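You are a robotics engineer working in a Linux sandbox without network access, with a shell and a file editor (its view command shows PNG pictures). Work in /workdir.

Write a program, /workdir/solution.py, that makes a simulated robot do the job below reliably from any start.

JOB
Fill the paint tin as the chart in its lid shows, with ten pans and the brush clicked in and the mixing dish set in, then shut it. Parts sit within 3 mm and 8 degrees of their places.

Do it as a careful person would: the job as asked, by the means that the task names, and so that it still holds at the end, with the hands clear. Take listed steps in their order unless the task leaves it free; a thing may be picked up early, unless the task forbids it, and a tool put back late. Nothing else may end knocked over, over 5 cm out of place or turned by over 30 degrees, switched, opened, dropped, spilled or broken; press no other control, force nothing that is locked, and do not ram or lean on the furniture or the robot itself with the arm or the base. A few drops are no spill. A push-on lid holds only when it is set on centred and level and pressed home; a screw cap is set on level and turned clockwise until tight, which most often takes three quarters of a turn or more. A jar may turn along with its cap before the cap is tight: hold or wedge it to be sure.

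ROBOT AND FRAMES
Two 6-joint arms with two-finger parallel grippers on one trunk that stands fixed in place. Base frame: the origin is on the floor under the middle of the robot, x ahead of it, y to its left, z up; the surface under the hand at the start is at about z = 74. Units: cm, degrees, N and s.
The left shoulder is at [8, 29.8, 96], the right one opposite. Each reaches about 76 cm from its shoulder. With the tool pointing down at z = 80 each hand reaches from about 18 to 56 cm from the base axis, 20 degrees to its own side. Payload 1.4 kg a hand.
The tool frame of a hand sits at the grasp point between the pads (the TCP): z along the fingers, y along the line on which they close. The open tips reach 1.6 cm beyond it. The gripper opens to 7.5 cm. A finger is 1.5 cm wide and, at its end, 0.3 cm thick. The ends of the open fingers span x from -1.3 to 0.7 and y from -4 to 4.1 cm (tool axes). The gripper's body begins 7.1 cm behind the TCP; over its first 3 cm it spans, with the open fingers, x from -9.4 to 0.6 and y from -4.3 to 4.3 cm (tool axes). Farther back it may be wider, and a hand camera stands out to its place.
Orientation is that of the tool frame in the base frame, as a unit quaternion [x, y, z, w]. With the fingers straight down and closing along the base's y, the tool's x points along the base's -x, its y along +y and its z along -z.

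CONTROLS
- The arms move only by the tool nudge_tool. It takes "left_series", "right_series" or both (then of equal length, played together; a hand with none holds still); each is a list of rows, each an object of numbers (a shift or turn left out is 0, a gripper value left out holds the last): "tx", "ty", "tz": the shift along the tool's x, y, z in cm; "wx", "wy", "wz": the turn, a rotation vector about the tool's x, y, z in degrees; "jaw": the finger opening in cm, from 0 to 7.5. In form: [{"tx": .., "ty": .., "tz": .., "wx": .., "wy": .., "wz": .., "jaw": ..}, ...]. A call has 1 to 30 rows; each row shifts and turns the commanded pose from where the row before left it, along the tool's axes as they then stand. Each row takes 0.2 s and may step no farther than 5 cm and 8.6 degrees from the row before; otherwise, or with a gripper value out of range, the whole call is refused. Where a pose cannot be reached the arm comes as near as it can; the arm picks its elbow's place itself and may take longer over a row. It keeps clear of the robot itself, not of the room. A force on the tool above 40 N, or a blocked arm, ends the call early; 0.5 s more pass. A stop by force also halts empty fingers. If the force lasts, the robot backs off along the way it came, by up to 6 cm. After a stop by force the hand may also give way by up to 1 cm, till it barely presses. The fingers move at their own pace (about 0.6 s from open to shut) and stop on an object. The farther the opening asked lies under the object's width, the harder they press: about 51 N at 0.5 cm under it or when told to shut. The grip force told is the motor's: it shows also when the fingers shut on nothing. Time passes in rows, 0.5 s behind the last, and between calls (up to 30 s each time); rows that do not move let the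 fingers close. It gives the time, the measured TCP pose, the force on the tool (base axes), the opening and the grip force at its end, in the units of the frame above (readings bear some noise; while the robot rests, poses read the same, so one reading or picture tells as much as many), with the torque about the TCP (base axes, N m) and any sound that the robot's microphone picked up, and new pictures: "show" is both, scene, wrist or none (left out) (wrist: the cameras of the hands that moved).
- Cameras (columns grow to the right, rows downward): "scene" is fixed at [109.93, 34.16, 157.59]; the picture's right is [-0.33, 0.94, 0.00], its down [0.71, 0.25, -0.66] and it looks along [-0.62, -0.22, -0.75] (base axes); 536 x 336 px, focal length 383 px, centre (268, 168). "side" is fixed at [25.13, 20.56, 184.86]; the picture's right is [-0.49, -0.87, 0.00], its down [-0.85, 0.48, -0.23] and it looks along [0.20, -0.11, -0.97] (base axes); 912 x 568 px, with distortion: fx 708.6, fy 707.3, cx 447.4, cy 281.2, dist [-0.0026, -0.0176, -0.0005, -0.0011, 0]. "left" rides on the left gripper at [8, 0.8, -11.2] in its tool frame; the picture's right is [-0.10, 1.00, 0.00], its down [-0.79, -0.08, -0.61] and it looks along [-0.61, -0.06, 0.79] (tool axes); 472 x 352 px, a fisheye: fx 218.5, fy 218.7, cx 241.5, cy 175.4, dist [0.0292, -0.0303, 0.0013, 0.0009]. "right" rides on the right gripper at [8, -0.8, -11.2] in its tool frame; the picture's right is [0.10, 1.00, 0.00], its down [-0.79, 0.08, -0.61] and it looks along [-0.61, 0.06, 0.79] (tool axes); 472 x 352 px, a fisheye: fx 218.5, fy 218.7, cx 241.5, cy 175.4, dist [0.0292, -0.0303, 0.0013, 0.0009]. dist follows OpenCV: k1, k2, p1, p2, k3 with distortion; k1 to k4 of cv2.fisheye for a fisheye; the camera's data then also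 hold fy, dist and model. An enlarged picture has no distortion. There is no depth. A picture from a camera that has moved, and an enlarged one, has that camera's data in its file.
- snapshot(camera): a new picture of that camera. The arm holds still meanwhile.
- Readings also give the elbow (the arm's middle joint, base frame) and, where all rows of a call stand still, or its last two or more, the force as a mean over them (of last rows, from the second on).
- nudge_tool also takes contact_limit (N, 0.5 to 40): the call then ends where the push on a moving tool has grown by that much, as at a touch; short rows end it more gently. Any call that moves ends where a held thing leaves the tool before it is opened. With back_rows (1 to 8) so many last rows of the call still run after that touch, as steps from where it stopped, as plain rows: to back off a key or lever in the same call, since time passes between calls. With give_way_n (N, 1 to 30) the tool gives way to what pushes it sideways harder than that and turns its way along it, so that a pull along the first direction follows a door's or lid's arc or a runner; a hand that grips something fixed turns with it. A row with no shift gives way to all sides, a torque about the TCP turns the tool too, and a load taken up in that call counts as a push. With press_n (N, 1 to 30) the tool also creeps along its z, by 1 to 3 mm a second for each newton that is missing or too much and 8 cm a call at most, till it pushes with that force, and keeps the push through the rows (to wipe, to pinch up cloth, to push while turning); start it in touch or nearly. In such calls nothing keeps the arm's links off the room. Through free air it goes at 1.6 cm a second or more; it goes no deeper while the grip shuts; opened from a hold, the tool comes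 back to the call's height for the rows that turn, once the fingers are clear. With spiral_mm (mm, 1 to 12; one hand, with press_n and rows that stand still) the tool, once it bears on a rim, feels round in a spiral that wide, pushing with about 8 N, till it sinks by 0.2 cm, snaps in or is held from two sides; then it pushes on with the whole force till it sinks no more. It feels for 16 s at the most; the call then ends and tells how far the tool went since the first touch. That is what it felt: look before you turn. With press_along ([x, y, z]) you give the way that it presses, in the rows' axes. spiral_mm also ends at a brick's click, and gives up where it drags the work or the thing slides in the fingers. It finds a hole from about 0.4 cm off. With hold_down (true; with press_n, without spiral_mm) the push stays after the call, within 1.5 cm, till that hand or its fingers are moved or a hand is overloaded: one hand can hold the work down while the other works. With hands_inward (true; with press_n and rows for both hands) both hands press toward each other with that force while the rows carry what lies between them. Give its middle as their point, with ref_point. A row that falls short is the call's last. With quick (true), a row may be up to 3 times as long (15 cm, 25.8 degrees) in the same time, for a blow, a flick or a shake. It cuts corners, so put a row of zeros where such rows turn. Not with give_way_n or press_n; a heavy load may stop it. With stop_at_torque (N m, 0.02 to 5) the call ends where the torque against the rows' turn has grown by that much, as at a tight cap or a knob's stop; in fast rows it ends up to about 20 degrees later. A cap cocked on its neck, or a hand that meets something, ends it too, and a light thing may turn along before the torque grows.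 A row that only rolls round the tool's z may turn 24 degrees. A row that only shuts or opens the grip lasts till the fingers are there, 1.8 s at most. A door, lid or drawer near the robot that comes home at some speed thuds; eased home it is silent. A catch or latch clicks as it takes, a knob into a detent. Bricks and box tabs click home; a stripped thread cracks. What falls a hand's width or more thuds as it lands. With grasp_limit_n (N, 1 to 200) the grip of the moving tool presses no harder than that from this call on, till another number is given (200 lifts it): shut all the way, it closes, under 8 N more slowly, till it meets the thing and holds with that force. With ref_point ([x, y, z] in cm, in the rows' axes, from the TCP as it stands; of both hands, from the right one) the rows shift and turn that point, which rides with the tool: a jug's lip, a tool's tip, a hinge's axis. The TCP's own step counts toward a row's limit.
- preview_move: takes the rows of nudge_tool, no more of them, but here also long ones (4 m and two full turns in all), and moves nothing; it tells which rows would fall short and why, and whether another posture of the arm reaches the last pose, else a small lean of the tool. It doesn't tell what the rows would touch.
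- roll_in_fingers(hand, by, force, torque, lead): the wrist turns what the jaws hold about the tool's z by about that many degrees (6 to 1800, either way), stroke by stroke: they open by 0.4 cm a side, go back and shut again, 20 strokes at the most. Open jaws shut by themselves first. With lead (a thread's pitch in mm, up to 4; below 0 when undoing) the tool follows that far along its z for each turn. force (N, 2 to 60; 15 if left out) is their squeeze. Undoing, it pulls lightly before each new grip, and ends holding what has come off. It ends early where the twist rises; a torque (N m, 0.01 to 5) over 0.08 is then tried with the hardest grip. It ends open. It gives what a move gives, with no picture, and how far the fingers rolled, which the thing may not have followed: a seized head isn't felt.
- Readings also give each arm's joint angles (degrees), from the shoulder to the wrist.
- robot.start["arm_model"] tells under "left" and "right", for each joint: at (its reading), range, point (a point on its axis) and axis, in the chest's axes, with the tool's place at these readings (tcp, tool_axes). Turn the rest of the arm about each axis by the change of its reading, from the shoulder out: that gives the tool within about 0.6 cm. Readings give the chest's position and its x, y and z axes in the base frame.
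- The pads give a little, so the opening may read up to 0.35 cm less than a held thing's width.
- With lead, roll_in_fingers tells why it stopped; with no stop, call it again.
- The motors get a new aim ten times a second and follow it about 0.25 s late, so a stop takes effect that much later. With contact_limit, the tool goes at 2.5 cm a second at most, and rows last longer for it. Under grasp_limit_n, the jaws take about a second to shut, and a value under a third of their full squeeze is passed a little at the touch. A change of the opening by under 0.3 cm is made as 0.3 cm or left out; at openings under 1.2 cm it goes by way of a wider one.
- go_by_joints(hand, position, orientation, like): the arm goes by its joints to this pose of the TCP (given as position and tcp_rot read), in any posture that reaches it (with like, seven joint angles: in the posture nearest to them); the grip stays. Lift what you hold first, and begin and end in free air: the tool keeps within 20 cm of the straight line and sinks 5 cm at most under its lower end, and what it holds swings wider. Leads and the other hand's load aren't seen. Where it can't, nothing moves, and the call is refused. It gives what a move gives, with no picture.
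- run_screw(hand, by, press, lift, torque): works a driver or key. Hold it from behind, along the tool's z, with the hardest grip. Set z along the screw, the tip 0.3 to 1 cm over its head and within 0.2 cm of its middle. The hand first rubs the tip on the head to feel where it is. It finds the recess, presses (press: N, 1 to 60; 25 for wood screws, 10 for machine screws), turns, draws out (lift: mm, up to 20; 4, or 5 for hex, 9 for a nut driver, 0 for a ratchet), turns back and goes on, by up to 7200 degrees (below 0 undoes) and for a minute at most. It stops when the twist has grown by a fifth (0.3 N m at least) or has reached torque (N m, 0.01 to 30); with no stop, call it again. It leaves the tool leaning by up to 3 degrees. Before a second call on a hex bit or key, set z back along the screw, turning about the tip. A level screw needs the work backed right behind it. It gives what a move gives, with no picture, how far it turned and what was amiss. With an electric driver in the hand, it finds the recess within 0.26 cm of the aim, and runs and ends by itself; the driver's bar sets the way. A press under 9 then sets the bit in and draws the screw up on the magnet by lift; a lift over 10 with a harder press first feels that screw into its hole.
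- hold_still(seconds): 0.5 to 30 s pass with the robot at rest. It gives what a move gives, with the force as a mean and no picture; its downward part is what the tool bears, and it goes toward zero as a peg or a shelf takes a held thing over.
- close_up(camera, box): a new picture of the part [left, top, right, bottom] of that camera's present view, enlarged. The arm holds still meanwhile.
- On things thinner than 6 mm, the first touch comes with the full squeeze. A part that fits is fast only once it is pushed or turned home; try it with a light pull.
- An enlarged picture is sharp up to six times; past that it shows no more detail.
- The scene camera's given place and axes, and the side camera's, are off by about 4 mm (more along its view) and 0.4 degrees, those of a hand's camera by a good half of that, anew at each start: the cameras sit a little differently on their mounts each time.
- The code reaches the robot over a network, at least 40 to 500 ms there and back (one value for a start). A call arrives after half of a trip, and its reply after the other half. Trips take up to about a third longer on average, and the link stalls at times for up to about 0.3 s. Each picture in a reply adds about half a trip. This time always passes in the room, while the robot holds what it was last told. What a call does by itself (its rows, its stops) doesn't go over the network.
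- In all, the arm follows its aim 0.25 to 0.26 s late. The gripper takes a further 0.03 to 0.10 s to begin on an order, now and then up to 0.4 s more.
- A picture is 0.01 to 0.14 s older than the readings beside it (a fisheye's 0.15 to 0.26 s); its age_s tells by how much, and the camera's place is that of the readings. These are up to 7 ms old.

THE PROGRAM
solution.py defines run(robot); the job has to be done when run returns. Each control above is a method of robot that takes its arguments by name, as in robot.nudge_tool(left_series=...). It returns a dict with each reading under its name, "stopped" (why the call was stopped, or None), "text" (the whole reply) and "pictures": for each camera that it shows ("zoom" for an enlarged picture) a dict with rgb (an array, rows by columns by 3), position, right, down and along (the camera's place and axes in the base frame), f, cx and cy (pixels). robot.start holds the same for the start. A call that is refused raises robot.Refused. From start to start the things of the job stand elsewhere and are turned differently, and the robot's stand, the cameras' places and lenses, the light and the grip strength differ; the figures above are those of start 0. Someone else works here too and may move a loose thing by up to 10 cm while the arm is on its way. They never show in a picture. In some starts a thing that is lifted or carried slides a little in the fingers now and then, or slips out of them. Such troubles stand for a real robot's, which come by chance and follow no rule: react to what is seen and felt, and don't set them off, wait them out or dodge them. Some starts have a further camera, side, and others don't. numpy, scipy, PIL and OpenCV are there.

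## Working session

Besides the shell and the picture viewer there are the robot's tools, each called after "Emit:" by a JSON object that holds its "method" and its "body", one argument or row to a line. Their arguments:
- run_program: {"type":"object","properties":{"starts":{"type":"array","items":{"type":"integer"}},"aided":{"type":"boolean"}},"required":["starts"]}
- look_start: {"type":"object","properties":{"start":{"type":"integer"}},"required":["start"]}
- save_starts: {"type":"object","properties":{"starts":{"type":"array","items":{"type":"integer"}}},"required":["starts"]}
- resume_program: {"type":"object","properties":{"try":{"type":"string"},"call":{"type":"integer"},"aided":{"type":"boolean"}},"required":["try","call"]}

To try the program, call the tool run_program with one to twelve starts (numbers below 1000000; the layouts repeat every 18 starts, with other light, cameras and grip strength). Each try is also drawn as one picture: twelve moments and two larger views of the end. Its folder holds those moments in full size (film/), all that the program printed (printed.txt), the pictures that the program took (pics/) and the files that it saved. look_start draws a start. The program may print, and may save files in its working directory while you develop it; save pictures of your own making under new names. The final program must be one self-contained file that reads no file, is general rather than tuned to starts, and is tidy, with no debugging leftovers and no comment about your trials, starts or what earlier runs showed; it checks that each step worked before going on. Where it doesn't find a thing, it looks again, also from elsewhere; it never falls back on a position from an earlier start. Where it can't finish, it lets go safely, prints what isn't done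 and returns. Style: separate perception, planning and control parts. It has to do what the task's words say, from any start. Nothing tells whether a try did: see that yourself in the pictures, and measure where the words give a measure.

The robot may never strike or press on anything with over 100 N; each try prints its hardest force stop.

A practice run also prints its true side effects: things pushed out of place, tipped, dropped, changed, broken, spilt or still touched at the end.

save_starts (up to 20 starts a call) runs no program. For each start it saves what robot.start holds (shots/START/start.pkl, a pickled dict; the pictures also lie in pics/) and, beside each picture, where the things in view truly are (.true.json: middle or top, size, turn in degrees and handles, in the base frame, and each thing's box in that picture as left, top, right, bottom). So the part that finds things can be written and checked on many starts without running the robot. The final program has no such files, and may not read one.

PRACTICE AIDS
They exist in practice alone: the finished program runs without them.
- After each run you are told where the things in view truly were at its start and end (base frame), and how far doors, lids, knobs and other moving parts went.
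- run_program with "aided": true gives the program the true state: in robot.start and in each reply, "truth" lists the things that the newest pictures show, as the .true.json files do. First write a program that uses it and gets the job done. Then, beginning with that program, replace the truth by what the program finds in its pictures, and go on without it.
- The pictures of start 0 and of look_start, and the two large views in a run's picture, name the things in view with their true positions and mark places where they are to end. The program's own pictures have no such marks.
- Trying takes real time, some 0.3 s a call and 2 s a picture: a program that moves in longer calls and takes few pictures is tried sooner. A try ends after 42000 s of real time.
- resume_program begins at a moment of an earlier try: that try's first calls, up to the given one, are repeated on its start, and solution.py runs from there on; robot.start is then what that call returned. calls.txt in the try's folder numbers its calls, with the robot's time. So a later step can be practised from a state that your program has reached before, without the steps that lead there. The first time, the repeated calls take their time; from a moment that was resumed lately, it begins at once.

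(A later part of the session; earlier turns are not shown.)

```bash
cd /workdir; cat src/a_geom.py src/m_arm.py src/n_hand.py
```

```text
import copy
import itertools

import cv2
import numpy as np
from scipy import ndimage
from scipy.optimize import linear_sum_assignment
from scipy.spatial.transform import Rotation

# =============================================================================
# Geometry: poses are 4x4 matrices in cm, angles are in degrees
# =============================================================================

UP = np.array([0.0, 0.0, 1.0])
GAMMA = 1.6


def pose(rotation=None, position=None):
    m = np.eye(4)
    if rotation is not None:
        m[:3, :3] = rotation
    if position is not None:
        m[:3, 3] = position
    return m


def shift(x=0.0, y=0.0, z=0.0):
    return pose(position=[x, y, z])


def turn(vector):
    """Rotation matrix of a rotation vector."""
    return cv2.Rodrigues(np.radians(np.asarray(vector, float)))[0]


def spin(x=0.0, y=0.0, z=0.0):
    return pose(turn([x, y, z]))


def turn_vector(rotation):
    return Rotation.from_matrix(rotation[:3, :3]).as_rotvec(degrees=True)


def inverse(m):
    return pose(m[:3, :3].T, -m[:3, :3].T @ m[:3, 3])


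def apply(m, points):
    return np.asarray(points, float) @ m[:3, :3].T + m[:3, 3]


def moved(m, step):
    """The pose after a small step (shift, turn) along its own axes."""
    return m @ pose(turn(step[3:6]), step[:3])


def step_between(a, b):
    """The step (shift, turn) along the axes of a that leads to b."""
    d = inverse(a) @ b
    return np.r_[d[:3, 3], turn_vector(d)]


def unit(v):
    v = np.asarray(v, float)
    return v / np.maximum(np.linalg.norm(v, axis=-1, keepdims=True), 1e-12)


def length(v):
    return float(np.linalg.norm(v))


def wrap(angle, period=360.0):
    return (angle + period / 2) % period - period / 2


def heading(v):
    return float(np.degrees(np.arctan2(v[1], v[0])))


def angle_between(a, b):
    return float(np.degrees(np.arccos(np.clip(unit(a) @ unit(b), -1, 1))))


class View:
    """A picture together with its camera's place and lens."""

    def __init__(self, picture):
        self.rgb = np.asarray(picture["rgb"])
        axes = np.column_stack([picture["right"], picture["down"], picture["along"]])
        u, _, vt = np.linalg.svd(axes)
        self.pose = pose(u @ vt, picture["position"])
        self.focal = np.array([picture["f"], picture.get("fy", picture["f"])], float)
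        self.centre = np.array([picture["cx"], picture["cy"]], float) - 0.5
        self.fisheye = picture.get("model") == "fisheye"
        self.dist = np.asarray(picture["dist"], float) if "dist" in picture else None
        self.size = np.array(self.rgb.shape[1::-1])
        self.whiteness = (self.rgb.min(axis=2).astype(np.float32) / 255) ** GAMMA
        self.cover = np.zeros(self.rgb.shape[:2], np.uint8)

    @property
    def position(self):
        return self.pose[:3, 3]

    def project(self, points):
        """Pixels of points given in the base frame."""
        p = (np.asarray(points, float) - self.pose[:3, 3]) @ self.pose[:3, :3]
        if self.fisheye:
            r = np.maximum(np.hypot(p[..., 0], p[..., 1]), 1e-9)
            theta = np.arctan2(r, p[..., 2])
            t2, k = np.minimum(theta, 1.35) ** 2, self.dist
            bent = theta * (1 + t2 * (k[0] + t2 * (k[1] + t2 * (k[2] + t2 * k[3]))))
            flat = p[..., :2] * (bent / r)[..., None]
        else:
            flat = p[..., :2] / np.maximum(p[..., 2:], 1e-3)
            if self.dist is not None:
                k1, k2, p1, p2, k3 = self.dist
                x, y = flat[..., 0], flat[..., 1]
                r2 = np.minimum(x * x + y * y, 1.5)
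                gain = 1 + r2 * (k1 + r2 * (k2 + r2 * k3))
                flat = np.stack([x * gain + 2 * p1 * x * y + p2 * (r2 + 2 * x * x),
                                 y * gain + p1 * (r2 + 2 * y * y) + 2 * p2 * x * y], -1)
        return flat * self.focal + self.centre

    def rays(self, pixels):
        """Unit directions in the base frame through the given pixels."""
        pixels = np.asarray(pixels, float)
        flat = ((pixels - self.centre) / self.focal).reshape(-1, 2)
        if self.fisheye:
            bent = np.maximum(np.linalg.norm(flat, axis=1), 1e-9)
            theta, k = bent.copy(), self.dist
            for _ in range(8):
                t2 = np.minimum(theta, 1.35) ** 2
                theta = bent / (1 + t2 * (k[0] + t2 * (k[1] + t2 * (k[2] + t2 * k[3]))))
            local = np.column_stack([flat * (np.sin(theta) / bent)[:, None], np.cos(theta)])
        else:
            if self.dist is not None:
                flat = cv2.undistortPoints(flat[:, None], np.eye(3), self.dist)[:, 0]
            local = unit(np.column_stack([flat, np.ones(len(flat))]))
        return (local @ self.pose[:3, :3].T).reshape(pixels.shape[:-1] + (3,))

    def scale_at(self, point):
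        """Pixels per cm round a point."""
        ray = unit(point - self.position)
        across = unit(np.cross(ray, self.pose[:3, 1]))
        pixels = self.project(point + 0.01 * np.array([0 * ray, across, np.cross(ray, across)]))
        return float(np.sqrt(abs(np.linalg.det(pixels[1:] - pixels[0]))) / 0.01)

    def in_channel(self, image):
        """The same view, with another measure (0 to 1) in place of whiteness."""
        other = copy.copy(self)
        other.whiteness = np.clip(image, 0, 1).astype(np.float32)
        return other

    def onto_plane(self, pixels, plane):
        """Where the rays through the pixels meet the xy plane of a pose."""
        rays = self.rays(pixels)
        normal = plane[:3, 2]
        reach = (plane[:3, 3] - self.position) @ normal / (rays @ normal)
        return self.position + rays * reach[..., None]

    def shows(self, pixels, margin=2.0):
        inside = np.all((pixels >= margin) & (pixels <= self.size - 1 - margin), axis=-1)
        if self.fisheye:
            inside &= np.linalg.norm(pixels - self.centre, axis=-1) < 1.0 * self.focal[0]
        return inside

    @staticmethod
    def sample(image, pixels):
        """Interpolated values of a one-channel image at the given pixels."""
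        at = np.moveaxis(np.asarray(pixels, float), -1, 0)[::-1]
        return ndimage.map_coordinates(image, at, np.float32, 1, "nearest")

    def colours(self, pixels):
        return np.stack([self.sample(self.rgb[..., c], pixels) for c in range(3)], -1)

    def covered(self, pixels):
        """Which pixels are marked as hidden by the hand or by what it holds."""
        return self.sample(self.cover, pixels) > 0

    def in_sight(self, points):
        pixels = self.project(points)
        ahead = (np.asarray(points) - self.position) @ self.pose[:3, 2] > 0
        return ahead & self.shows(pixels) & ~self.covered(pixels)

    def plan_view(self, plane, x_range, y_range, cell):
        """The xy plane of a pose redrawn to scale (columns: x, rows: y), and where it is seen."""
        xs = np.arange(x_range[0], x_range[1], cell)
        ys = np.arange(y_range[0], y_range[1], cell)
        grid = np.stack([*np.meshgrid(xs, ys), np.zeros((len(ys), len(xs)))], -1)
        pixels = self.project(apply(plane, grid)).astype(np.float32)
        image = cv2.remap(self.rgb, pixels[..., 0], pixels[..., 1], cv2.INTER_LINEAR)
        return image, self.shows(pixels) & ~self.covered(pixels)

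# =============================================================================
# Control: one arm
# =============================================================================

ROW_SHIFT, ROW_TURN, CALL_ROWS = 4.5, 8.0, 30

# Per joint: how far friction keeps it from its aim (degrees) and its stiffness (N cm a degree).
PLAY = np.array([0.4, 1.15, 0.65, 0.8, 0.8, 0.6])
STIFFNESS = np.array([140.0, 140.0, 140.0, 17.5, 17.5, 17.5])
SHOULDER = np.eye(6)[1]


def line_between(a, b, shift_step, turn_step=ROW_TURN):
    """Poses from a (left out) to b, on a straight line."""
    run, swing = b[:3, 3] - a[:3, 3], turn_vector(a[:3, :3].T @ b[:3, :3])
    count = max(1, int(np.ceil(max(length(run) / shift_step, length(swing) / turn_step))))
    return [pose(a[:3, :3] @ turn(swing * t), a[:3, 3] + run * t)
            for t in np.arange(1, count + 1) / count]


class Arm:
    """Moves one arm through absolute poses and keeps its newest readings."""

    def __init__(self, robot, side):
        self.robot, self.side = robot, side
        self.kin = Kinematics(robot.start, side)
        self.sounds = []
        self._note(robot.start)
        self.command = self.tool.copy()
        self.lag, self.landings = np.zeros(6), 0

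    def _note(self, reply):
        side = self.side
        self.reply = reply
        self.tool = pose(Rotation.from_quat(reply[side + "_tcp_rot"]).as_matrix(), reply[side + "_position"])
        self.jaw = reply[side + "_grip_width"]
        self.force = np.array(reply[side + "_contact_force"])
        self.sounds += [line for line in reply.get("text", "").splitlines() if line.startswith("heard")]

    @property
    def joints(self):
        return self.kin.solve(self.tool)

    def heard(self, *words):
        """Whether one of these sounds was picked up since this was last asked."""
        sounds, self.sounds = " ".join(self.sounds), []
        return any(word in sounds for word in words)

    def play(self, poses, jaw=None, **options):
        """Command the poses, a row each. False if the robot stopped early."""
        rows, last = [], self.command
        for target in poses:
            for m in line_between(last, target, ROW_SHIFT):
                row = dict(zip(("tx", "ty", "tz", "wx", "wy", "wz"), map(float, step_between(last, m))))
                rows.append(row if jaw is None else {**row, "jaw": float(jaw)})
                last = m
        for first in range(0, len(rows), CALL_ROWS):
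            series = {self.side + "_series": rows[first:first + CALL_ROWS]}
            self._note(self.robot.nudge_tool(**series, **options))
            if self.reply["stopped"] or "out of reach" in self.reply["text"]:
                self.command = self.tool.copy()
                return False
        self.command = last
        return True

    def play_joints(self, path, **options):
        path = np.clip(path, self.kin.low + 0.5, self.kin.high - 0.5)
        return self.play([self.kin.forward(joints) for joints in path], **options)

    def glide(self, target, step=3.5, **options):
        return self.play(line_between(self.command, target, step) + [target], **options)

    def grip(self, jaw, **options):
        return self.play([self.command], jaw=jaw, **options)

    def travel(self, target, fence=None, **options):
        """Go through free air to a pose: by the joints, at evenly changing height, inside the fence."""
        start, end = self.kin.solve([self.command, target])
        ends = np.array([self.command, target])
        count = int(np.ceil(max(length(ends[1, :3, 3] - ends[0, :3, 3]) / 3.2, np.abs(end - start).max() / 6.5, 1)))
        path = []
        for t in np.arange(1, count) / count:
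            tool = self.kin.forward(start + t * (end - start))
            tool[2, 3] = ends[:, 2, 3] @ [1 - t, t]
            if fence is not None:
                excess = beyond_fence(fence, tool) - beyond_fence(fence, ends).max()
                tool[:3, 3] -= fence[0] * np.clip(excess, 0.0, 10.0 * np.sin(np.pi * t))
            path.append(tool)
        arrived = self.play(path + [target] * 2, **options)
        self.resync()
        return arrived

    def resync(self):
        """Name the commanded pose outright, so that the rows' rounding does not add up."""
        try:
            self._note(self.robot.go_by_joints(
                hand=self.side, position=self.command[:3, 3].tolist(),
                orientation=Rotation.from_matrix(self.command[:3, :3]).as_quat().tolist(),
                like=np.insert(self.kin.solve(self.command), 2, 0.0).tolist()))
        except self.robot.Refused:
            self.command = self.tool.copy()
        self.landings = min(self.landings, 1)

    def land(self, target, rise, **options):
        """Come down onto a pose so that each joint arrives from one side, its friction made up for."""
        if not self.kin.reaches(target):
            return False
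        goal = self.kin.solve(target)
        jacobian = self.kin.jacobian(goal)
        way = np.array([1.0, -1.0, -1.0, 1.0, -np.sign(jacobian[:, 0] @ jacobian[:, 4]) or 1.0, 1.0])
        lead = way * (2 * PLAY + [0.5, 1, 1, 1.5, 1.2, 1.5])
        lead[1] = rise / jacobian[2, 1] - 2 * PLAY[1]
        end = goal - way * PLAY + self.lag
        haste = np.array([3, 1, 3, 1.5, 3, 3])
        path = [end + lead * [0, 1, 0, 0, 0, 0]] * 2 + [end + lead] * 3
        path += [end + lead * np.clip(1 - t * haste, 0, 1) for t in (1 / 3, 2 / 3, 1, 1)]
        arrived = self.play_joints(path, **options)
        miss = self.joints - goal
        if arrived and np.abs(miss).max() < 2.5:
            self.landings += 1
            self.lag = np.clip(self.lag - miss / min(self.landings, 5), -2.0, 2.0)
        return arrived

    def swung(self, joints, drop):
        """The joints after the shoulder alone has lowered the tool by so much."""
        joints = np.array(joints)
        joints[1] += drop / -self.kin.jacobian(joints)[2, 1]
        return joints

    def sink(self, drop, pace=0.5):
        """Lower the tool, or raise it, by the shoulder alone, while friction holds the other joints."""
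        end = self.swung(self.joints, drop) + self.lag + SHOULDER * PLAY * np.sign(drop)
        run = SHOULDER * (self.kin.solve(self.command) - end)
        return self.play_joints([end + run * t for t in np.linspace(1, 0, int(abs(drop) / pace) + 3)[1:]] + [end])

    def feel_down(self, most):
        """Lower the tool until it rests on something."""
        top = self.tool[2, 3]
        while top - self.tool[2, 3] < most:
            height = self.tool[2, 3]
            if not self.sink(1.0) or height - self.tool[2, 3] < 0.35:
                return True
        return False

    def press(self, direction, point, forces):
        """Push with a point that is in touch, a row for each force, bending each joint by its share."""
        joints = self.joints
        give = np.degrees(self.kin.jacobian(joints, point).T @ direction) / STIFFNESS
        return self.play_joints([joints + self.lag + SHOULDER * PLAY + give * force for force in forces])

    def relax(self):
        """Stop pushing, without moving."""
        return self.play_joints([self.joints + self.lag] * 2)

    def rise(self, height):
        """Lift the tool straight up from where it is."""
        start = self.kin.forward(self.joints + self.lag)
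        path = self.kin.solve([shift(z=z) @ start for z in np.linspace(0, height, int(height / 1.3) + 2)[1:]])
        if not self.play_joints(np.vstack([path, path[-1]]) - SHOULDER * PLAY):
            self.glide(shift(z=height) @ self.tool)
            self.resync()

    def follow(self, poses, **options):
        """Go along a smooth path, each joint aimed ahead by as much as friction holds it back."""
        path = self.kin.solve([self.tool] + list(poses))
        ahead = PLAY * np.tanh(np.gradient(path, axis=0) / 0.15)
        return self.play_joints((path + ahead + self.lag)[1:], **options)
# =============================================================================
# Control: an arm with its camera and fingers
# =============================================================================


class Hand(Arm):
    """An arm that also takes pictures, each placed where the arm's readings put its camera."""

    def __init__(self, robot, side):
        super().__init__(robot, side)
        self.lens = View(robot.start["pictures"][side])
        self.given_mount = self.mount = inverse(self.tool) @ self.lens.pose
        self.outward = 1.0 if side == "left" else -1.0
        self.partner, self.parked = None, False

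    def station(self, azimuth, radius, height, tilt):
        """A pose in the air in front of the shoulder; the azimuth counts away from the other arm."""
        azimuth *= self.outward
        place = self.kin.shoulder + radius * turn([0, 0, azimuth])[:, 0]
        return pose(hand_turn(azimuth, tilt), [*place[:2], height])

    def park(self, fence=None):
        if not self.parked:
            self.travel(self.station(38, 24, 100, 0), fence)
            self.parked = True

    def go(self, target, fence=None, **options):
        """Travel to a pose, once the other arm is out of the way."""
        self.partner.park(fence)
        self.parked = False
        return self.travel(target, fence, **options)

    def _view(self, picture):
        view = View(picture)
        self.tool = view.pose @ inverse(self.given_mount)
        view.pose = self.tool @ self.mount
        cover_hand(view, self.tool, self.jaw, 0.12)
        dbg('view', view)
        return view

    def look(self):
        return self._view(self.robot.snapshot(camera=self.side)["pictures"][self.side])

    def zoom(self, point, half):
        """An enlarged picture of what lies within half (cm) of a point."""
        lens = self.lens
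        lens.pose = self.tool @ self.mount
        reach = np.clip(half * lens.focal[0] / length(point - lens.position), 8, lens.size.min() / 2 - 1)
        middle = np.clip(lens.project(point), reach, lens.size - reach)
        box = [int(round(v)) for v in (*(middle - reach), *(middle + reach))]
        return self._view(self.robot.close_up(camera=self.side, box=box)["pictures"]["zoom"])

    def calibrate(self):
        """Find the camera's place on the hand from a picture of the fingers."""
        for azimuth, height in ((15, 96), (0, 90), (30, 92), (-15, 94)):
            self.go(self.station(azimuth, 26, height, 0), jaw=3.4)
            self.play([self.command] * 2, show="wrist")
            self.given_mount = self.mount = inverse(self.tool) @ View(self.reply["pictures"][self.side]).pose
            view = self.zoom(apply(self.tool, [0, 0, 0.5]), 3.6)
            fit = fit_fingers(view, self.tool, self.jaw)
            dbg('fingers', fit.share, step_between(self.tool, fit.pose)[:3])
            if fit.share > 0.68:
                self.mount = inverse(fit.pose) @ view.pose
                return


def make_hands(robot):
    left, right = Hand(robot, "left"), Hand(robot, "right")
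    left.partner, right.partner = right, left
    right.park()
    for hand in (right, left):
        hand.calibrate()
    return left, right
```

```bash
cd /workdir; cat src/q_parts.py src/p_survey.py src/w_run.py
```

```text
# =============================================================================
# Control: taking a part, seating it, putting it down
# =============================================================================

RIB_HEIGHT = 0.35
CLICKS = ("snap", "click")


def hover_over(hand, scene, part, direct):
    """Look at a part from above its best grasp. Gives the part, the grasp and whether it is direct."""
    _, grasp, _ = plan_grasp(hand.kin, scene, within_reach(hand.kin, scene, part), direct)
    for _ in range(4):
        above = shift(z=HOVER) @ within_reach(hand.kin, scene, part).pose @ grasp.tool
        hand.go(above, scene.fence, jaw=grasp.opening)
        view = hand.zoom(part.position, 4.0 + part.half[1])
        seen = [other for other in find_parts(view, part.position) if other.apart(part.position) < 9.0]
        same = [other for other in seen if other.name == part.name
                or (part.name == "blank" or other.name == "blank" and not part.upright)
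                and other.apart(part.position) < 2.5]
        found = min(same, key=lambda other: other.apart(part.position), default=None) or refit_lying(view, part)
        dbg('hover', part.name, [(p.name, p.share) for p in seen], found and step_between(part.pose, found.pose))
        scene.forget(part)
        scene.absorb(seen)
        if found is None or not same and part.half is PAN_HALF and paint_name(view, found.pose) != part.name:
            return None
        part = found
        scene.forget(part)
        scene.loose.append(part)
        if scene.on_tin(part.position, 4.0):
            see_tin(hand, scene)
        cost, grasp, onward = plan_grasp(hand.kin, scene, part, direct, near=hand.tool)
        dbg('plan', cost, grasp.tilt, grasp.lean, grasp.width, onward)
        gap = step_between(hand.tool, shift(z=HOVER) @ part.pose @ grasp.tool)
        if np.isfinite(cost) and length(gap[:3]) < 4.0 and length(gap[3:]) < 16.0:
            return part, grasp, onward
    return None


def approach(hand, part, grasp):
    """Bring the open fingers round a part. Gives the part as last seen; None if they do not get there."""
    hand.land(shift(z=1.2) @ part.pose @ grasp.tool, 1.5, jaw=grasp.opening)
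    for looks in range(5):
        part = refit_lying(hand.zoom(part.position, 1.8 + part.half[1]), part)
        dbg('take', part and (part.share, grasp.miss(part, hand.tool), step_between(part.pose @ grasp.tool, hand.tool)))
        if part is None or grasp.miss(part, hand.tool) < 1.1 + 0.25 * looks:
            return part
        if looks > 1 and grasp.miss(part, hand.tool) > 3.5:
            break
        for landings in range(7):
            if not hand.land(part.pose @ grasp.tool, 1.8) or grasp.miss(part, hand.tool) < 0.8 + 0.1 * landings:
                break
    return None


def take(hand, part, grasp):
    """Close the fingers on a part and lift it. Gives the part in the tool's frame, or None."""
    part, held = approach(hand, part, grasp), None
    if part is not None:
        held = part.at(inverse(hand.tool) @ part.pose)
        held.pose[1, 3] = 0.0
        hand.grip(0.0)
        dbg('gripped', hand.jaw)
        if not grasp.width - 0.45 < hand.jaw < grasp.opening - 0.4:
            held = None
            hand.grip(grasp.opening)
    hand.sink(-1.0)
    hand.rise(HOVER - 1.0)
    return held


def holding(hand):
    return hand.jaw > 0.5


def see_held(hand, held, anew=False):
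    """The held part as it now sits in the fingers; None if it is not to be made out."""
    view = hand.zoom(apply(hand.tool, held.position), 1.2 + held.half[1])
    part = refit_held(view, held.at(hand.tool @ held.pose), anew)
    dbg('held', part and (part.share, step_between(hand.tool @ held.pose, part.pose)))
    return part and part.at(inverse(hand.tool) @ part.pose)


def seat_error(scene, seat, held, tool):
    """How far a held part is from its seat, along the tin's axes; the worse of its two ends."""
    ends = np.array([[0, 1, 0], [0, -1, 0]]) * min(held.half[1], 2.0)
    errors = apply(inverse(scene.tin) @ tool @ held.pose, ends) - apply(seat, ends)
    if held.name == "brush":
        errors *= [0.4, 0.6, 1.0]
    return np.abs(errors[:, :2]).max(), errors[:, 2].mean()


def line_up(hand, scene, seat, held, anew):
    """Hover so that lowering the shoulder alone brings the held part onto its seat.

    Gives the part as it was last seen in the fingers, and whether it is lined up.
    """
    entry = shift(z=RIB_HEIGHT) @ seat

    def miss():
        joints = hand.joints
        for _ in range(2):
            joints = hand.swung(joints, seat_error(scene, entry, held, hand.kin.forward(joints))[1])
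        return seat_error(scene, entry, held, hand.kin.forward(joints))[0]

    for landings in range(22):
        goal = hand.kin.solve(scene.tin @ entry @ inverse(held.pose))
        if not hand.land(hand.kin.forward(hand.swung(goal, -1.6 if landings == 0 else -1.2)), 1.2):
            break
        allowed = 0.05 + 0.004 * landings
        dbg('line up', miss())
        if landings % 7 == 0 or miss() < allowed:
            held = see_held(hand, held, anew and landings == 0) if holding(hand) else None
            if held is None or not see_tin(hand, scene, held):
                break
            if miss() < allowed + 0.015:
                return held, True
    return held, False


def press_home(hand, scene, point, most):
    """Push into the tin ever harder, until a click is heard."""
    for force in range(6, most + 1, 5):
        if hand.heard(*CLICKS):
            return True
        if not hand.press(-scene.tin[:3, 2], apply(hand.tool, point), [force - 3, force - 1, force, force]):
            break
        dbg('press', force, hand.force, hand.sounds)
    return hand.heard(*CLICKS)


def let_go(hand, room):
    hand.relax()
    hand.grip(min(hand.jaw + room, 7.5))
    hand.sink(-1.2)
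    hand.rise(HOVER - 1.2)


def hover_over_seat(hand, scene, held):
    """Bring a held part over its seat, wherever the tin has got to. Gives the seat, or None."""
    for moves in range(4):
        cost, seat = plan_seat(hand.kin, scene, held.name, inverse(held.pose))
        above = shift(z=HOVER - 1.0) @ scene.tin @ seat @ inverse(held.pose)
        gap = step_between(hand.tool, above)
        if not np.isfinite(cost) or not holding(hand):
            break
        if moves and length(gap[:3]) < 3.5 and length(gap[3:]) < 16.0:
            return seat
        hand.go(above, scene.fence)
        if not see_tin(hand, scene, held):
            hand.go(look_out(hand, scene.tin[:3, 3]), scene.fence)
            if not see_tin(hand, scene, held):
                break
    return None


def seat_part(hand, scene, held):
    """Bring a held part into its seat and let go. Gives whether it clicked; None if it is not in."""
    seat = hover_over_seat(hand, scene, held)
    for attempt in range(7):
        if seat is None:
            break
        held, lined_up = line_up(hand, scene, seat, held, attempt % 3 == 2)
        if held is None:
            break
        if not lined_up:
            hand.rise(2.0)
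            seat = hover_over_seat(hand, scene, held) if attempt < 2 else None
            continue
        hand.heard()
        hand.sink(seat_error(scene, seat, held, hand.tool)[1] + 0.3)
        see_tin(hand, scene, held)
        aside, height = seat_error(scene, seat, held, hand.tool)
        dbg('sunk', aside, height, hand.force, hand.sounds)
        clicked = hand.heard(*CLICKS)
        if clicked or aside < 0.16 and height < 0.3 or aside < 0.1:
            clicked = clicked or press_home(hand, scene, held.position, 6 if held.name == "dish" else 26)
            let_go(hand, 0.45 if held.name == "brush" else 0.6)
            return clicked
        hand.relax()
        hand.sink(-2.0)
    return None


def is_seated(hand, scene, name):
    """Whether a part is seen in its seat."""
    seat = scene.tin @ scene.seats[name]
    part = refit_seated(hand.zoom(seat[:3, 3], 1.8 + Part(name, seat).half[1]), Part(name, seat))
    error = None if part is None else step_between(seat, part.pose)
    dbg('seated', name, part and (part.share, error))
    return part is not None and np.abs(error[:2]).max() < 0.45 and abs(error[5]) < 7.0


def poke(hands, scene, point, see, tolerance):
    """Press on a point of the tin with the shut fingertips. see(hand) measures the tin anew.

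    Gives the hand, and whether a click was heard.
    """
    index, poses = plan_poke([hand.kin for hand in hands], scene, [[point + UP * z for z in (HOVER, 0.9, 0.0)]])
    hand = hands[index]
    hand.go(scene.tin @ poses[0], scene.fence, jaw=0.0)
    see(hand)
    for landings in range(10):
        if not hand.land(scene.tin @ poses[1], 1.2) or not see(hand):
            break
        joints = hand.swung(hand.joints, (hand.tool - scene.tin @ poses[2])[2, 3])
        miss = length((inverse(scene.tin) @ hand.kin.forward(joints) - poses[2])[:2, 3])
        dbg('poke', miss)
        if miss < tolerance:
            hand.heard()
            hand.feel_down(2.5)
            clicked = press_home(hand, scene, [0, 0, TIP_Z], 41)
            hand.relax()
            hand.rise(HOVER)
            return hand, clicked
        poses[1, :2, 3] -= 0.3 * (inverse(scene.tin) @ hand.kin.forward(joints) - poses[2])[:2, 3]
    hand.rise(HOVER - 1.0)
    return hand, False


def click_in(hands, scene, name):
    """Press from above on a part that lies in its seat, until it clicks. Gives whether it did."""
    part = Part(name, scene.seats[name])
    for offset in (-0.9, -2.4, 0.6) if name == "brush" else (0.0, 0.6, -0.6):
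        point = apply(part.pose, [0, offset, 0]) + UP * (part.half[2] + 0.15)
        if poke(hands, scene, point, lambda hand: see_tin(hand, scene), 0.2 if name == "brush" else 0.3)[1]:
            return True
    return False


def set_down(hand, scene, held, holds):
    """Put a held part down on a bare place from where it can be taken better."""
    kins = [hand.kin, hand.partner.kin]
    for lie, hold in plan_set_downs(hand.kin, kins, scene, held.name, holds):
        hand.go(shift(z=HOVER) @ lie @ hold, scene.fence)
        if not holding(hand):
            return
        view = hand.look()
        cover_solid(view, apply(hand.tool, held.corners), 0.4)
        if is_bare(view, lie[:3, 3], 1.3 + held.half[1]):
            break
    hand.land(shift(z=-3.0) @ hand.command, 1.2)
    hand.feel_down(5.0)
    place = hand.tool @ inverse(hold)
    dbg('set down', place[:3, 3], hand.force)
    let_go(hand, 1.6)
    scene.loose.append(held.at(place))


def place_part(hands, scene, part):
    """One attempt to bring a part to its seat, or nearer to it."""
    hand = min(hands, key=lambda hand: plan_grasp(hand.kin, scene, within_reach(hand.kin, scene, part))[0])
    plan = hover_over(hand, scene, part, True)
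    if plan is None:
        search_near(hand, scene, part.name, part.position)
        return
    part, grasp, direct = plan
    held = take(hand, part, grasp)
    if held is None:
        scene.failures.append(part.pose @ grasp.tool)
        return
    scene.forget(part)
    if part.name == "brush" and scene.rest is None:
        scene.rest = part.position
    clicked = seat_part(hand, scene, held) if direct else None
    if clicked is not None:
        seen = see_tin(hand, scene) and is_seated(hand, scene, part.name)
        if seen and not clicked and part.name != "dish":
            clicked = click_in(hands, scene, part.name)
        dbg('DONE', part.name, seen, clicked)
        if clicked or seen and part.name == "dish":
            scene.seated.add(part.name)
            return
    elif holding(hand):
        hand.rise(2.0)
        set_down(hand, scene, held, set_down_holds(part, grasp))
    if scene.get(part.name) is None:
        search_near(hand, scene, part.name, hand.tool[:3, 3])
# =============================================================================
# Control: looking for things
# =============================================================================

# Hand (0 left, 1 right), azimuth and tilt of the poses from which the table is surveyed.
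STATIONS = [(0, 10, 17), (0, -25, 17), (1, -25, 17), (1, 10, 17), (0, 45, 17), (0, 80, 17), (0, 75, -8),
            (0, 25, -8), (0, -25, -8), (1, -55, 17), (1, -25, -8), (1, 25, -8)]


def visit_stations(hands, scene):
    """Go to each station in turn, and give the hand that is there."""
    for index, azimuth, tilt in STATIONS:
        hand = hands[index]
        hand.go(hand.station(azimuth, *((34, 103) if tilt > 0 else (26, 97)), tilt), scene.fence, jaw=7.5)
        yield hand


def survey_tin(hands, scene):
    """Find the open tin and read its chart."""
    readings = []
    for hand in visit_stations(hands, scene):
        view = hand.look()
        ahead = view.position + 17.0 * unit(view.pose[:3, 2] * [1, 1, 0])
        rough = search_tin(view, shift(*(ahead[:2] - [0, 5.9]), TABLE_Z + 0.8), 24.0, np.arange(0, 360, 8), 0.5)
        view = hand.zoom(apply(rough, [0, 5.9, 0]), 16.0)
        fit = find_tin(view, rough, 8.0, scene.chart)
        dbg('tin', fit and (fit.share, fit.count, fit.pose[:3, 3]))
        if fit is not None:
            readings.append(chart_costs(view, fit))
            scene.tin, scene.raised = fit.pose, fit.extra[0]
            scene.chart = scene.chart or read_chart(readings)
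            if scene.chart:
                return True
    return False


def see_tin(hand, scene, held=None):
    """Measure the tin anew from where the hand is. False if it is not in sight."""
    view = hand.look()
    if held is not None:
        cover_solid(view, apply(hand.tool, held.corners), 0.15)
    fit = track_tin(view, scene.tin, scene.raised, scene.chart)
    dbg('see tin', fit and (fit.share, fit.count, step_between(scene.tin, fit.pose), fit.extra))
    if fit is not None:
        scene.tin, scene.raised = fit.pose, fit.extra[0]
    return fit is not None


def examine(hand, scene, done, least, wanted, tin_too=False):
    """Look closely at the spots in view, the plainest first, until done() holds."""
    checked = []
    for place, strength in find_spots(hand.look()):
        if done() or strength < least or len(checked) >= 14:
            break
        if (wanted(place) and (tin_too or not scene.on_tin(place, 1.0))
                and all(length(place - other) > 3.5 for other in checked)):
            checked.append(place)
            parts = find_parts(hand.zoom(place, 7.5), place)
            dbg('spot', place, strength, [(part.name, part.share) for part in parts])
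            scene.absorb(parts, tin_too)
    return checked


def survey_parts(hands, scene, done):
    """Search the table from all stations, more finely each round, until done() holds."""
    checked = []

    def wanted(place):
        in_reach = min(length((place - hand.kin.shoulder)[:2]) for hand in hands) < 73.0 and place[0] > 5.0
        return (in_reach and length((place - hand.tool[:3, 3])[:2]) < 42.0
                and all(part.distance(place) > 2.0 for part in scene.loose if part.name != "blank")
                and sum(length(place - other) < 2.5 for other in checked) < tries)

    for least, tries, stations in ((5.0, 1, 5), (2.3, 2, None), (1.6, 3, None)):
        for hand in itertools.islice(visit_stations(hands, scene), stations):
            checked += examine(hand, scene, done, least, wanted)
            if done():
                return True
        if tries > 1 and any(part.name == "blank" and abs(part.pose[2, 2]) < 0.6 for part in scene.loose):
            break
    return False


def look_out(hand, place):
    """A pose from which the hand's camera overlooks the surroundings of a place."""
    offset = (place - hand.kin.shoulder)[:2]
    azimuth = heading(offset) * hand.outward
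    radius = np.clip(length(offset) - 6.0, 22.0, 48.0)
    return hand.station(azimuth, radius, 93.0, np.interp(radius, (22.0, 48.0), (-5.0, 20.0)))


def search_near(hand, scene, name, place):
    """Look for a part round the place where it was lost, also on the tin."""
    for side in (0.0, 12.0, -12.0):
        hand.go(look_out(hand, place + side * unit(np.cross(UP, place - hand.kin.shoulder))), scene.fence, jaw=7.5)
        if length((place - scene.tin[:3, 3])[:2]) < 28.0:
            see_tin(hand, scene)
        for tin_too in (False, True):
            examine(hand, scene, lambda: scene.get(name) is not None, 2.0,
                    lambda spot: length((spot - place)[:2]) < 16.0 and scene.on_tin(spot, 1.0) == tin_too, tin_too)
        if scene.get(name) is not None:
            return True
    return False


def look_round_tin(hands, scene):
    """Measure the tin anew, and take in what lies near it. False if it is nowhere to be found."""
    middle = apply(scene.tin, [0, 5.9, 0])
    hand = min(hands, key=lambda hand: length(middle - hand.kin.shoulder))
    hand.go(look_out(hand, middle), scene.fence, jaw=7.5)
    if not see_tin(hand, scene):
        return survey_tin(hands, scene)
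    examine(hand, scene, lambda: False, 3.5, lambda spot: scene.on_tin(spot, 12.0)
            and all(part.distance(spot) > 2.0 for part in scene.loose))
    return True
# =============================================================================
# The job
# =============================================================================


def run(robot):
    hands, scene = make_hands(robot), Scene()
    if not survey_tin(hands, scene):
        print("Not done: the tin was not found.")
        return
    dbg('chart', scene.chart)
    survey_parts(hands, scene, lambda: not scene.missing())
    scene.set_fence()
    dbg('MISSING', scene.missing(), scene.fence)
    for name in scene.seats:
        for _ in range(6):
            if name not in scene.seated and scene.get(name) is not None:
                dbg('PART', name)
                place_part(hands, scene, name)
    for hand in hands:
        hand.park(scene.fence)
```

```bash
cd /workdir; cat src/j_lid.py src/r_lid.py src/g_scene.py e.py src/x2.py build.py
```

```text
# =============================================================================
# Planning: how to swing the lid over, and how to press with the fingertips
# =============================================================================

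LID_ANGLES = np.arange(0, 116, 5)
LID_TILTS = np.arange(-45, 76, 5)
LID_FLOOR = 0.73
LID_TOP = 2 * TIN_RIM


def lid_holds():
    """Places on the lid's wall to pinch, each with the least and the greatest tilt of the tool there."""
    for x, (y, forward, backward) in itertools.product((-8.75, 8.75), ((11, 75, 45), (13, 75, 40), (15, 65, 30))):
        yield shift(x, y, LID_FLOOR) @ spin(z=-90), -35, forward
        yield shift(x, y, LID_FLOOR) @ spin(z=90), -backward, 40
    for x, yaw in ((0, 0), (3, 0), (0, 180), (-3, 180)):
        yield shift(x, 17.55, LID_FLOOR) @ spin(z=yaw), -40, 75


def plan_swing(kin, scene, hold, least, most):
    """The cost and the tool's poses, in the open lid's frame, of the farthest swing by one hold.

    The tool may pivot on the pinched wall, so its tilt is chosen anew for each angle of the lid.
    """
    pinches = hold @ np.array([grasp_tool(tilt, 0, 0.3, 0.0) for tilt in LID_TILTS])
    poses = np.array([lid_frame(angle) for angle in LID_ANGLES])[:, None] @ pinches
    tools = scene.tin @ poses
    costs = kin.strain(tools) + (beyond_fence(scene.fence, tools) / 2.0) ** 2
    costs[:, (LID_TILTS < least) | (LID_TILTS > most)] = np.inf
    costs[carried(poses, HAND_POINTS)[..., 2].min(-1) < 2.8] = np.inf
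    joints = kin.solve(tools)
    pivots = np.abs(LID_TILTS[:, None] - LID_TILTS) / 5.0
    totals = 5 * pose_cost(kin, tools[0]) + costs[0] + np.where(np.abs(LID_TILTS) > 35, np.inf, (LID_TILTS / 20) ** 2)
    choices = []
    for i in range(1, len(LID_ANGLES)):
        leaps = np.abs(joints[i][:, None] - joints[i - 1]).max(-1)
        steps = np.where((pivots > 2) | (leaps > 20), np.inf, 0.6 * pivots ** 2 + (leaps / 12) ** 2)
        options = totals + steps + costs[i][:, None]
        if not np.isfinite(options).any():
            break
        choices.append(options.argmin(1))
        totals = options.min(1)
    tilts = [int(totals.argmin())]
    for choice in reversed(choices):
        tilts.append(choice[tilts[-1]])
    short = LID_ANGLES[-1] - LID_ANGLES[len(choices)]
    return totals.min() + 0.25 * short ** 2, poses[np.arange(len(tilts)), tilts[::-1]]


def plan_swings(kins, scene):
    """Ways to stand the lid up, the best first: the arm's index and the tool's poses."""
    plans = [(*plan_swing(kin, scene, *hold), index) for index, kin in enumerate(kins) for hold in lid_holds()]
    dbg('swings', [(round(cost), len(poses), index) for cost, poses, index in sorted(plans, key=lambda plan: plan[0])[:5]])
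    return [(index, poses) for cost, poses, index in sorted(plans, key=lambda plan: plan[0]) if np.isfinite(cost)]


def push_path(x):
    """Where the fingertips go, in the tin's frame, to push the standing lid over from behind."""
    arc = [apply(lid_frame(angle), [x, 15.0, -0.35]) for angle in range(90, 173, 9)]
    return np.array([[x, y, z] for y, z in ((10.0, 16.5), (14.0, 15.0), (14.0, 10.4), (11.0, 10.4))] + arc)


def plan_poke(kins, scene, paths):
    """The arm's index and the tool's poses that best lead the shut fingertips along one of the paths.

    A path lists points in the tin's frame; so are the poses given.
    """
    yaws, tilts = np.array(list(itertools.product(range(0, 360, 15), range(-24, 43, 6)))).T
    holds = np.array([spin(z=yaw) @ grasp_tool(tilt, 0, 0.0, 0.0) for yaw, tilt in zip(yaws, tilts)])
    poses = np.array([[shift(*point) for point in path] for path in paths])[:, None] @ holds[:, None]
    tools = scene.tin @ poses
    costs = np.array([(kin.strain(tools) + (kin.solve(tools)[..., 5] / 70) ** 2).mean(-1) for kin in kins])
    costs += (beyond_fence(scene.fence, tools).max(-1) / 2.0) ** 2 + (tilts / 14) ** 2
    index, path, hold = np.unravel_index(np.argmin(costs), costs.shape)
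    return index, poses[path, hold]


def swing_cost(kins, scene):
    return min(plan_swing(kin, scene, *hold)[0] for kin in kins for hold in lid_holds())


def footprint(tin):
    """Points all over the open tin."""
    return apply(tin @ shift(y=TIN_HALF[1]), face_points(TIN_HALF[0], 2 * TIN_HALF[1], 0.0))


def crowding(scene, tin):
    """A cost for what lies in the way of the tin, if it is drawn to this pose."""
    points = np.concatenate([footprint(m) for m in line_between(scene.tin, tin, 1.5)])
    things = [(part.position, 2.2 + part.half[1]) for part in scene.loose if part.name != "blank"]
    things += [] if scene.rest is None else [(scene.rest, 6.5)]
    cost = sum(max(room - np.linalg.norm((points - place)[:, :2], axis=1).min(), 0.0) for place, room in things)
    before, after = (scene.fence[1] - footprint(m) @ scene.fence[0] for m in (scene.tin, tin))
    return 12.0 * (cost + max(after.max() - max(before.max(), 42.0), 0.0) + max(min(before.min(), 2.0) - after.min(), 0.0))


def plan_drag(kins, scene, judge):
    """How to draw the tin to where judge(scene) gives a lower cost; None if there is no such way.

    Gives the arm's index, the tool's pose on a wall in the tin's frame, and the tin's new pose.
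    """
    holds = [shift(x, -5.75, 0.55) @ spin(z=yaw) for x in (-4.5, 4.5) for yaw in (0, 180)]
    holds += [shift(8.75, 0, 0.55) @ spin(z=yaw) for yaw in (-90, 90)] + [hold for hold, _, _ in lid_holds()]
    pinches = np.array([hold @ grasp_tool(tilt, 0, 0.3, 0.0) for hold in holds for tilt in TILTS])
    effort = np.tile(np.square(TILTS) / 600.0, len(holds)) + 2.0 * (pinches[:, 1, 3] > 5.9)
    middle = pose(position=apply(scene.tin, [0, 5.9, 0]))
    best, plan = judge(scene), None
    for x, y, yaw in itertools.product((0, -4.5, 4.5, -9, 9), (0, -4.5, 4.5, -9, 9), (0, -28, 28, -56, 56)):
        goal = shift(x, y) @ middle @ spin(z=yaw) @ inverse(middle) @ scene.tin
        tools = np.array([scene.tin] + line_between(scene.tin, goal, 5.0, 20.0))[:, None] @ pinches
        costs = np.array([pose_cost(kin, tools, scene.fence).max(0) for kin in kins]) + effort
        cost = costs.min() + crowding(scene, goal) + (x * x + y * y) / 10.0 + yaw * yaw / 300.0
        if cost < best:
            cost += judge(scene.with_tin(goal))
            index, pinch = np.unravel_index(np.argmin(costs), costs.shape)
            if cost < best and (x or y or yaw):
                best, plan = cost, (index, pinches[pinch], goal)
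    return plan
# =============================================================================
# Control: shutting the lid
# =============================================================================

PINCH_OPENING, PINCH_FORCE = 1.8, 6


def open_lid(scene):
    return scene.tin @ lid_frame(scene.raised)


def pinch_wall(hand, scene, pinch, force):
    """Take the lid or the base by its wall. False if that fails, or if the tin has moved meanwhile."""
    def tray():
        return open_lid(scene) if pinch[1, 3] > TIN_HALF[1] else scene.tin

    planned = tray() @ pinch
    hand.go(shift(z=HOVER) @ planned, scene.fence, jaw=PINCH_OPENING)
    if not see_tin(hand, scene) or length((tray() @ pinch - planned)[:2, 3]) > 3.5:
        return False
    for height in (1.3,) + (0.05,) * 9:
        if not hand.land(shift(z=height) @ tray() @ pinch, 1.8) or not see_tin(hand, scene):
            break
        error = (inverse(tray()) @ hand.tool - pinch)[:3, 3]
        dbg('pinch', error)
        if error[2] < 0.14 and length(error[:2]) < 0.45:
            hand.grip(0.0, grasp_limit_n=force)
            dbg('pinched', hand.jaw)
            return True
    hand.rise(HOVER)
    return False


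def move_tin(hands, scene, judge):
    """Draw the tin by its wall to where judge(scene) gives a lower cost."""
    look_round_tin(hands, scene)
    plan = plan_drag([hand.kin for hand in hands], scene, judge)
    dbg('drag', plan and (plan[0], plan[1][:3, 3], step_between(scene.tin, plan[2])))
    if plan is None:
        return
    hand, pinch, goal = hands[plan[0]], plan[1], plan[2]
    if pinch_wall(hand, scene, pinch, 200):
        grip = inverse(scene.tin) @ hand.tool
        start = shift(z=0.4) @ scene.tin
        swing = turn([0, 0, wrap(heading(goal[:3, 0]) - heading(start[:3, 0]))])
        end = pose(swing @ start[:3, :3], [*goal[:2, 3], start[2, 3]])
        hand.follow([m @ grip for m in [start] + line_between(start, end, 0.6, 3.0)])
        hand.sink(0.6)
        scene.tin = hand.tool @ inverse(grip)
        let_go(hand, 1.4)
        see_tin(hand, scene)


def stand_lid_up(hand, scene, poses):
    """Swing the lid up by its wall and let go of it. False if it could not be taken."""
    if not pinch_wall(hand, scene, poses[0], PINCH_FORCE):
        return False
    path = open_lid(scene) @ poses
    hand.follow([m for a, b in zip(path, path[1:]) for m in line_between(a, b, 0.6, 4.0)])
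    dbg('swung', step_between(path[-1], hand.tool), hand.jaw, hand.force, LIDNOW(hand))
    hand.relax()
    hand.grip(1.8, grasp_limit_n=200)
    clear = pose(position=2.0 * (open_lid(scene) @ lid_frame(LID_ANGLES[len(poses) - 1] - 10))[:3, 2]) @ hand.tool
    hand.follow(line_between(hand.tool, clear, 0.7))
    hand.glide(shift(z=scene.tin[2, 3] + 18.0 - clear[2, 3]) @ clear, step=2.0)
    hand.resync()
    dbg('left lid', LIDNOW(hand))
    return True


def push_lid_over(hands, scene):
    """Lead the standing lid down with the shut fingers."""
    index, poses = plan_poke([hand.kin for hand in hands], scene, [push_path(x) for x in (0.0, -3.0, 3.0)])
    hand, path = hands[index], scene.tin @ poses
    hand.go(path[0], scene.fence, jaw=0.0)
    hand.follow([m for a, b in zip(path, path[1:]) for m in line_between(a, b, 1.0)])
    dbg('pushed', hand.force, LIDNOW(hand))
    hand.rise(HOVER)
    return hand
# =============================================================================
# Perception: what is known of the table
# =============================================================================


class Scene:
    """The tin, the loose parts and the parts already in the tin, as last seen."""

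    def __init__(self):
        self.tin, self.raised, self.chart = None, 0.0, None
        self.loose, self.seated = [], set()
        self.fence, self.rest = None, None
        self.failures = []

    @property
    def seats(self):
        """Each part's pose in the tin, in the order of the leaflet: two rows, dish, brush."""
        seats = {}
        for row in (range(5), range(5, 10)):
            for i in sorted(row, key=lambda i: length(apply(self.tin, [*CELLS[i], 0])[:2])):
                seats[self.chart[i]] = shift(*CELLS[i], TIN_FLOOR + PAN_HALF[2])
        return {**seats, "dish": DISH_SEAT, "brush": BRUSH_SEAT}

    def with_tin(self, tin):
        other = copy.copy(self)
        other.tin = tin
        return other

    def get(self, name):
        return max((part for part in self.loose if part.name == name), key=lambda part: part.share, default=None)

    def missing(self):
        return [name for name in self.seats if name not in self.seated and self.get(name) is None]

    def forget(self, part):
        self.loose = [other for other in self.loose if other.name != part.name or other.apart(part.position) > 3.0]

    def on_tin(self, place, margin):
        x, y, _ = apply(inverse(self.tin), place)
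        return abs(x) < TIN_HALF[0] + margin and abs(y - TIN_HALF[1]) < 2 * TIN_HALF[1] + margin

    def absorb(self, parts, tin_too=False):
        """Take in newly seen parts; those on the tin only if asked, and never the chart's patches."""
        for part in parts:
            if part.name in self.seated or self.on_tin(part.position, 0.0) and not (
                    tin_too and part.name != "blank" and part.share > 0.75 and not self.is_patch(part)):
                continue
            if part.name == "blank" and any(other.name != "blank" and other.distance(part.position) < 1.5
                                            for other in self.loose):
                continue
            self.loose = [other for other in self.loose if other.apart(part.position) >
                          (5.0 if other.name == part.name != "blank" else 1.5 + (other.name == "blank"))]
            self.loose.append(part)

    def is_patch(self, part):
        if part.name not in self.chart:
            return False
        x, y = CELLS[self.chart.index(part.name)]
        return part.apart(apply(self.tin, [x, LID_Y + y, CHART_Z])) < 1.0 and part.share < 0.9

    def seated_parts(self):
        return [Part(name, self.tin @ seat) for name, seat in self.seats.items() if name in self.seated]

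    def obstacles(self, part):
        """Boxes that the fingers have to keep clear of when they take a part."""
        boxes = [other for other in self.loose if other.name != "blank" and other.apart(part.position) > 1.0]
        for middle in (0.0, LID_Y):
            for a, b, _ in rectangle_sides([0, middle, TIN_RIM / 2], *(TIN_HALF - 0.15), 0.0):
                half = np.abs(b - a) / 2 + [0.15, 0.15, TIN_RIM / 2]
                boxes.append(Part("wall", self.tin @ pose(position=(a + b) / 2), half=half))
        return [box for box in boxes + self.seated_parts() if box.distance(part.position) < 8.0]

    def set_fence(self):
        """Take the strip in which the parts lie as known ground; the leaflet stands beyond it."""
        points = np.concatenate([part.corners for part in self.loose if part.name in self.seats])[:, :2]
        middle, (a, b), angle = cv2.minAreaRect(points.astype(np.float32))
        normal = turn([0, 0, angle + 90 * (a > b)])[:, 0]
        normal *= np.sign(normal[:2] @ middle)
        self.fence = normal, float(np.max(points @ normal[:2])) + 1.5
def run(robot):
    hands, scene = make_hands(robot), Scene()
    survey_tin(hands, scene)
    kins=[h.kin for h in hands]
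    scene.fence=(np.array([1.,0,0]),70.)
    fails=0
    for k in range(5):
        if swing_cost(kins,scene)>115 or fails>0: move_tin(hands,scene,lambda s:swing_cost(kins,s)); dbg('moved',LIDNOW(hands[0]))
        index,poses=plan_swings(kins,scene)[0]
        hand=hands[index]; dbg('plan',index,len(poses),poses[0][:3,3])
        if not stand_lid_up(hand,scene,poses): continue
        if LIDNOW(hand)[0]>20: break
        fails+=1
    hand=push_lid_over(hands,scene); hand.look(); hand.zoom(scene.tin[:3,3]+2.6*UP,11)
    def see(h): h.look(); dbg('data',dict(tin=scene.tin)); return True
    hand,c=poke(hands,scene,np.array([0,-4.8,LID_TOP]),see,.4)
    dbg('END',c,LIDNOW(hand),scene.tin[:3,3])
    hand.go(look_out(hand,scene.tin[:3,3]),scene.fence,jaw=7.5); see(hand); hand.zoom(scene.tin[:3,3]+2.6*UP,11)
import pickle,sys,traceback
np.set_printoptions(precision=2, suppress=True, linewidth=250, legacy='1.25')
LOG=[]; CLOCK=[0]
def _f(a):
    if isinstance(a,(float,np.floating)): return '%.2f'%a
    if isinstance(a,(list,tuple)): return '('+' '.join(_f(x) for x in a)+')'
    return str(a)
def dbg(tag,*a):
    if tag=='view':
        v=a[0]; LOG.append(dict(view={k:b for k,b in v.__dict__.items() if k not in('rgb','whiteness','cover')},png=cv2.imencode('.jpg',v.rgb,[1,97,cv2.IMWRITE_JPEG_SAMPLING_FACTOR,cv2.IMWRITE_JPEG_SAMPLING_FACTOR_444])[1],cover=cv2.imencode('.png',v.cover)[1],notes=[])); return
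    if tag=='data':
        LOG[-1].update(a[0]); return
    line=tag+' '+' '.join(_f(x) for x in a); print('%d|%d|%d'%(CLOCK[0],CALLS[0],len(LOG)-1),line)
    if LOG: LOG[-1]['notes'].append(line)
CALLS=[0]
class _Spy:
    def __init__(s,r): s.r=r; s.start=r.start; s.Refused=r.Refused; s.truth={}
    def __getattr__(s,n):
        def f(**k):
            r=getattr(s.r,n)(**k); CALLS[0]+=1; CLOCK[0]=r.get('clock',CLOCK[0])
            for t in r.get('truth',[]): s.truth[t['name']]=t
            if r.get('stopped') or 'out of reach' in r.get('text',''): dbg('STOP',n,r.get('stopped'),[l for l in r['text'].splitlines() if 'reach' in l])
            for l in r.get('text','').splitlines():
                if l.startswith('heard') and 'snap' not in l: dbg(l)
            return r
        return f
_run=run
def run(robot):
    global SPY
    SPY=_Spy(robot)
    try: _run(SPY)
    finally: pickle.dump(LOG,open('log.pkl','wb'))

def LIDNOW(hand):
    r=SPY.r.nudge_tool(**{hand.side+'_series':[{}]},show='scene'); T={t['name']:t for t in r.get('truth',[])}
    return round(180-T.get('paint tin lid',{}).get('now',999),1),[T.get('paint tin',{}).get(k) for k in('centre','yaw','tilt')]
import glob,sys,re
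s=''.join(open(f).read().rstrip('\n')+'\n\n\n' for f in sorted(glob.glob('/workdir/src/[a-w]_*.py')))
if len(sys.argv)==1: s=''.join(l for l in s.splitlines(True) if not l.lstrip().startswith('dbg('))
for f in sys.argv[1:]: s+=open(f).read()+'\n'
compile(s,'solution.py','exec')
open('/workdir/solution.py','w').write(s.rstrip('\n')+'\n')
```

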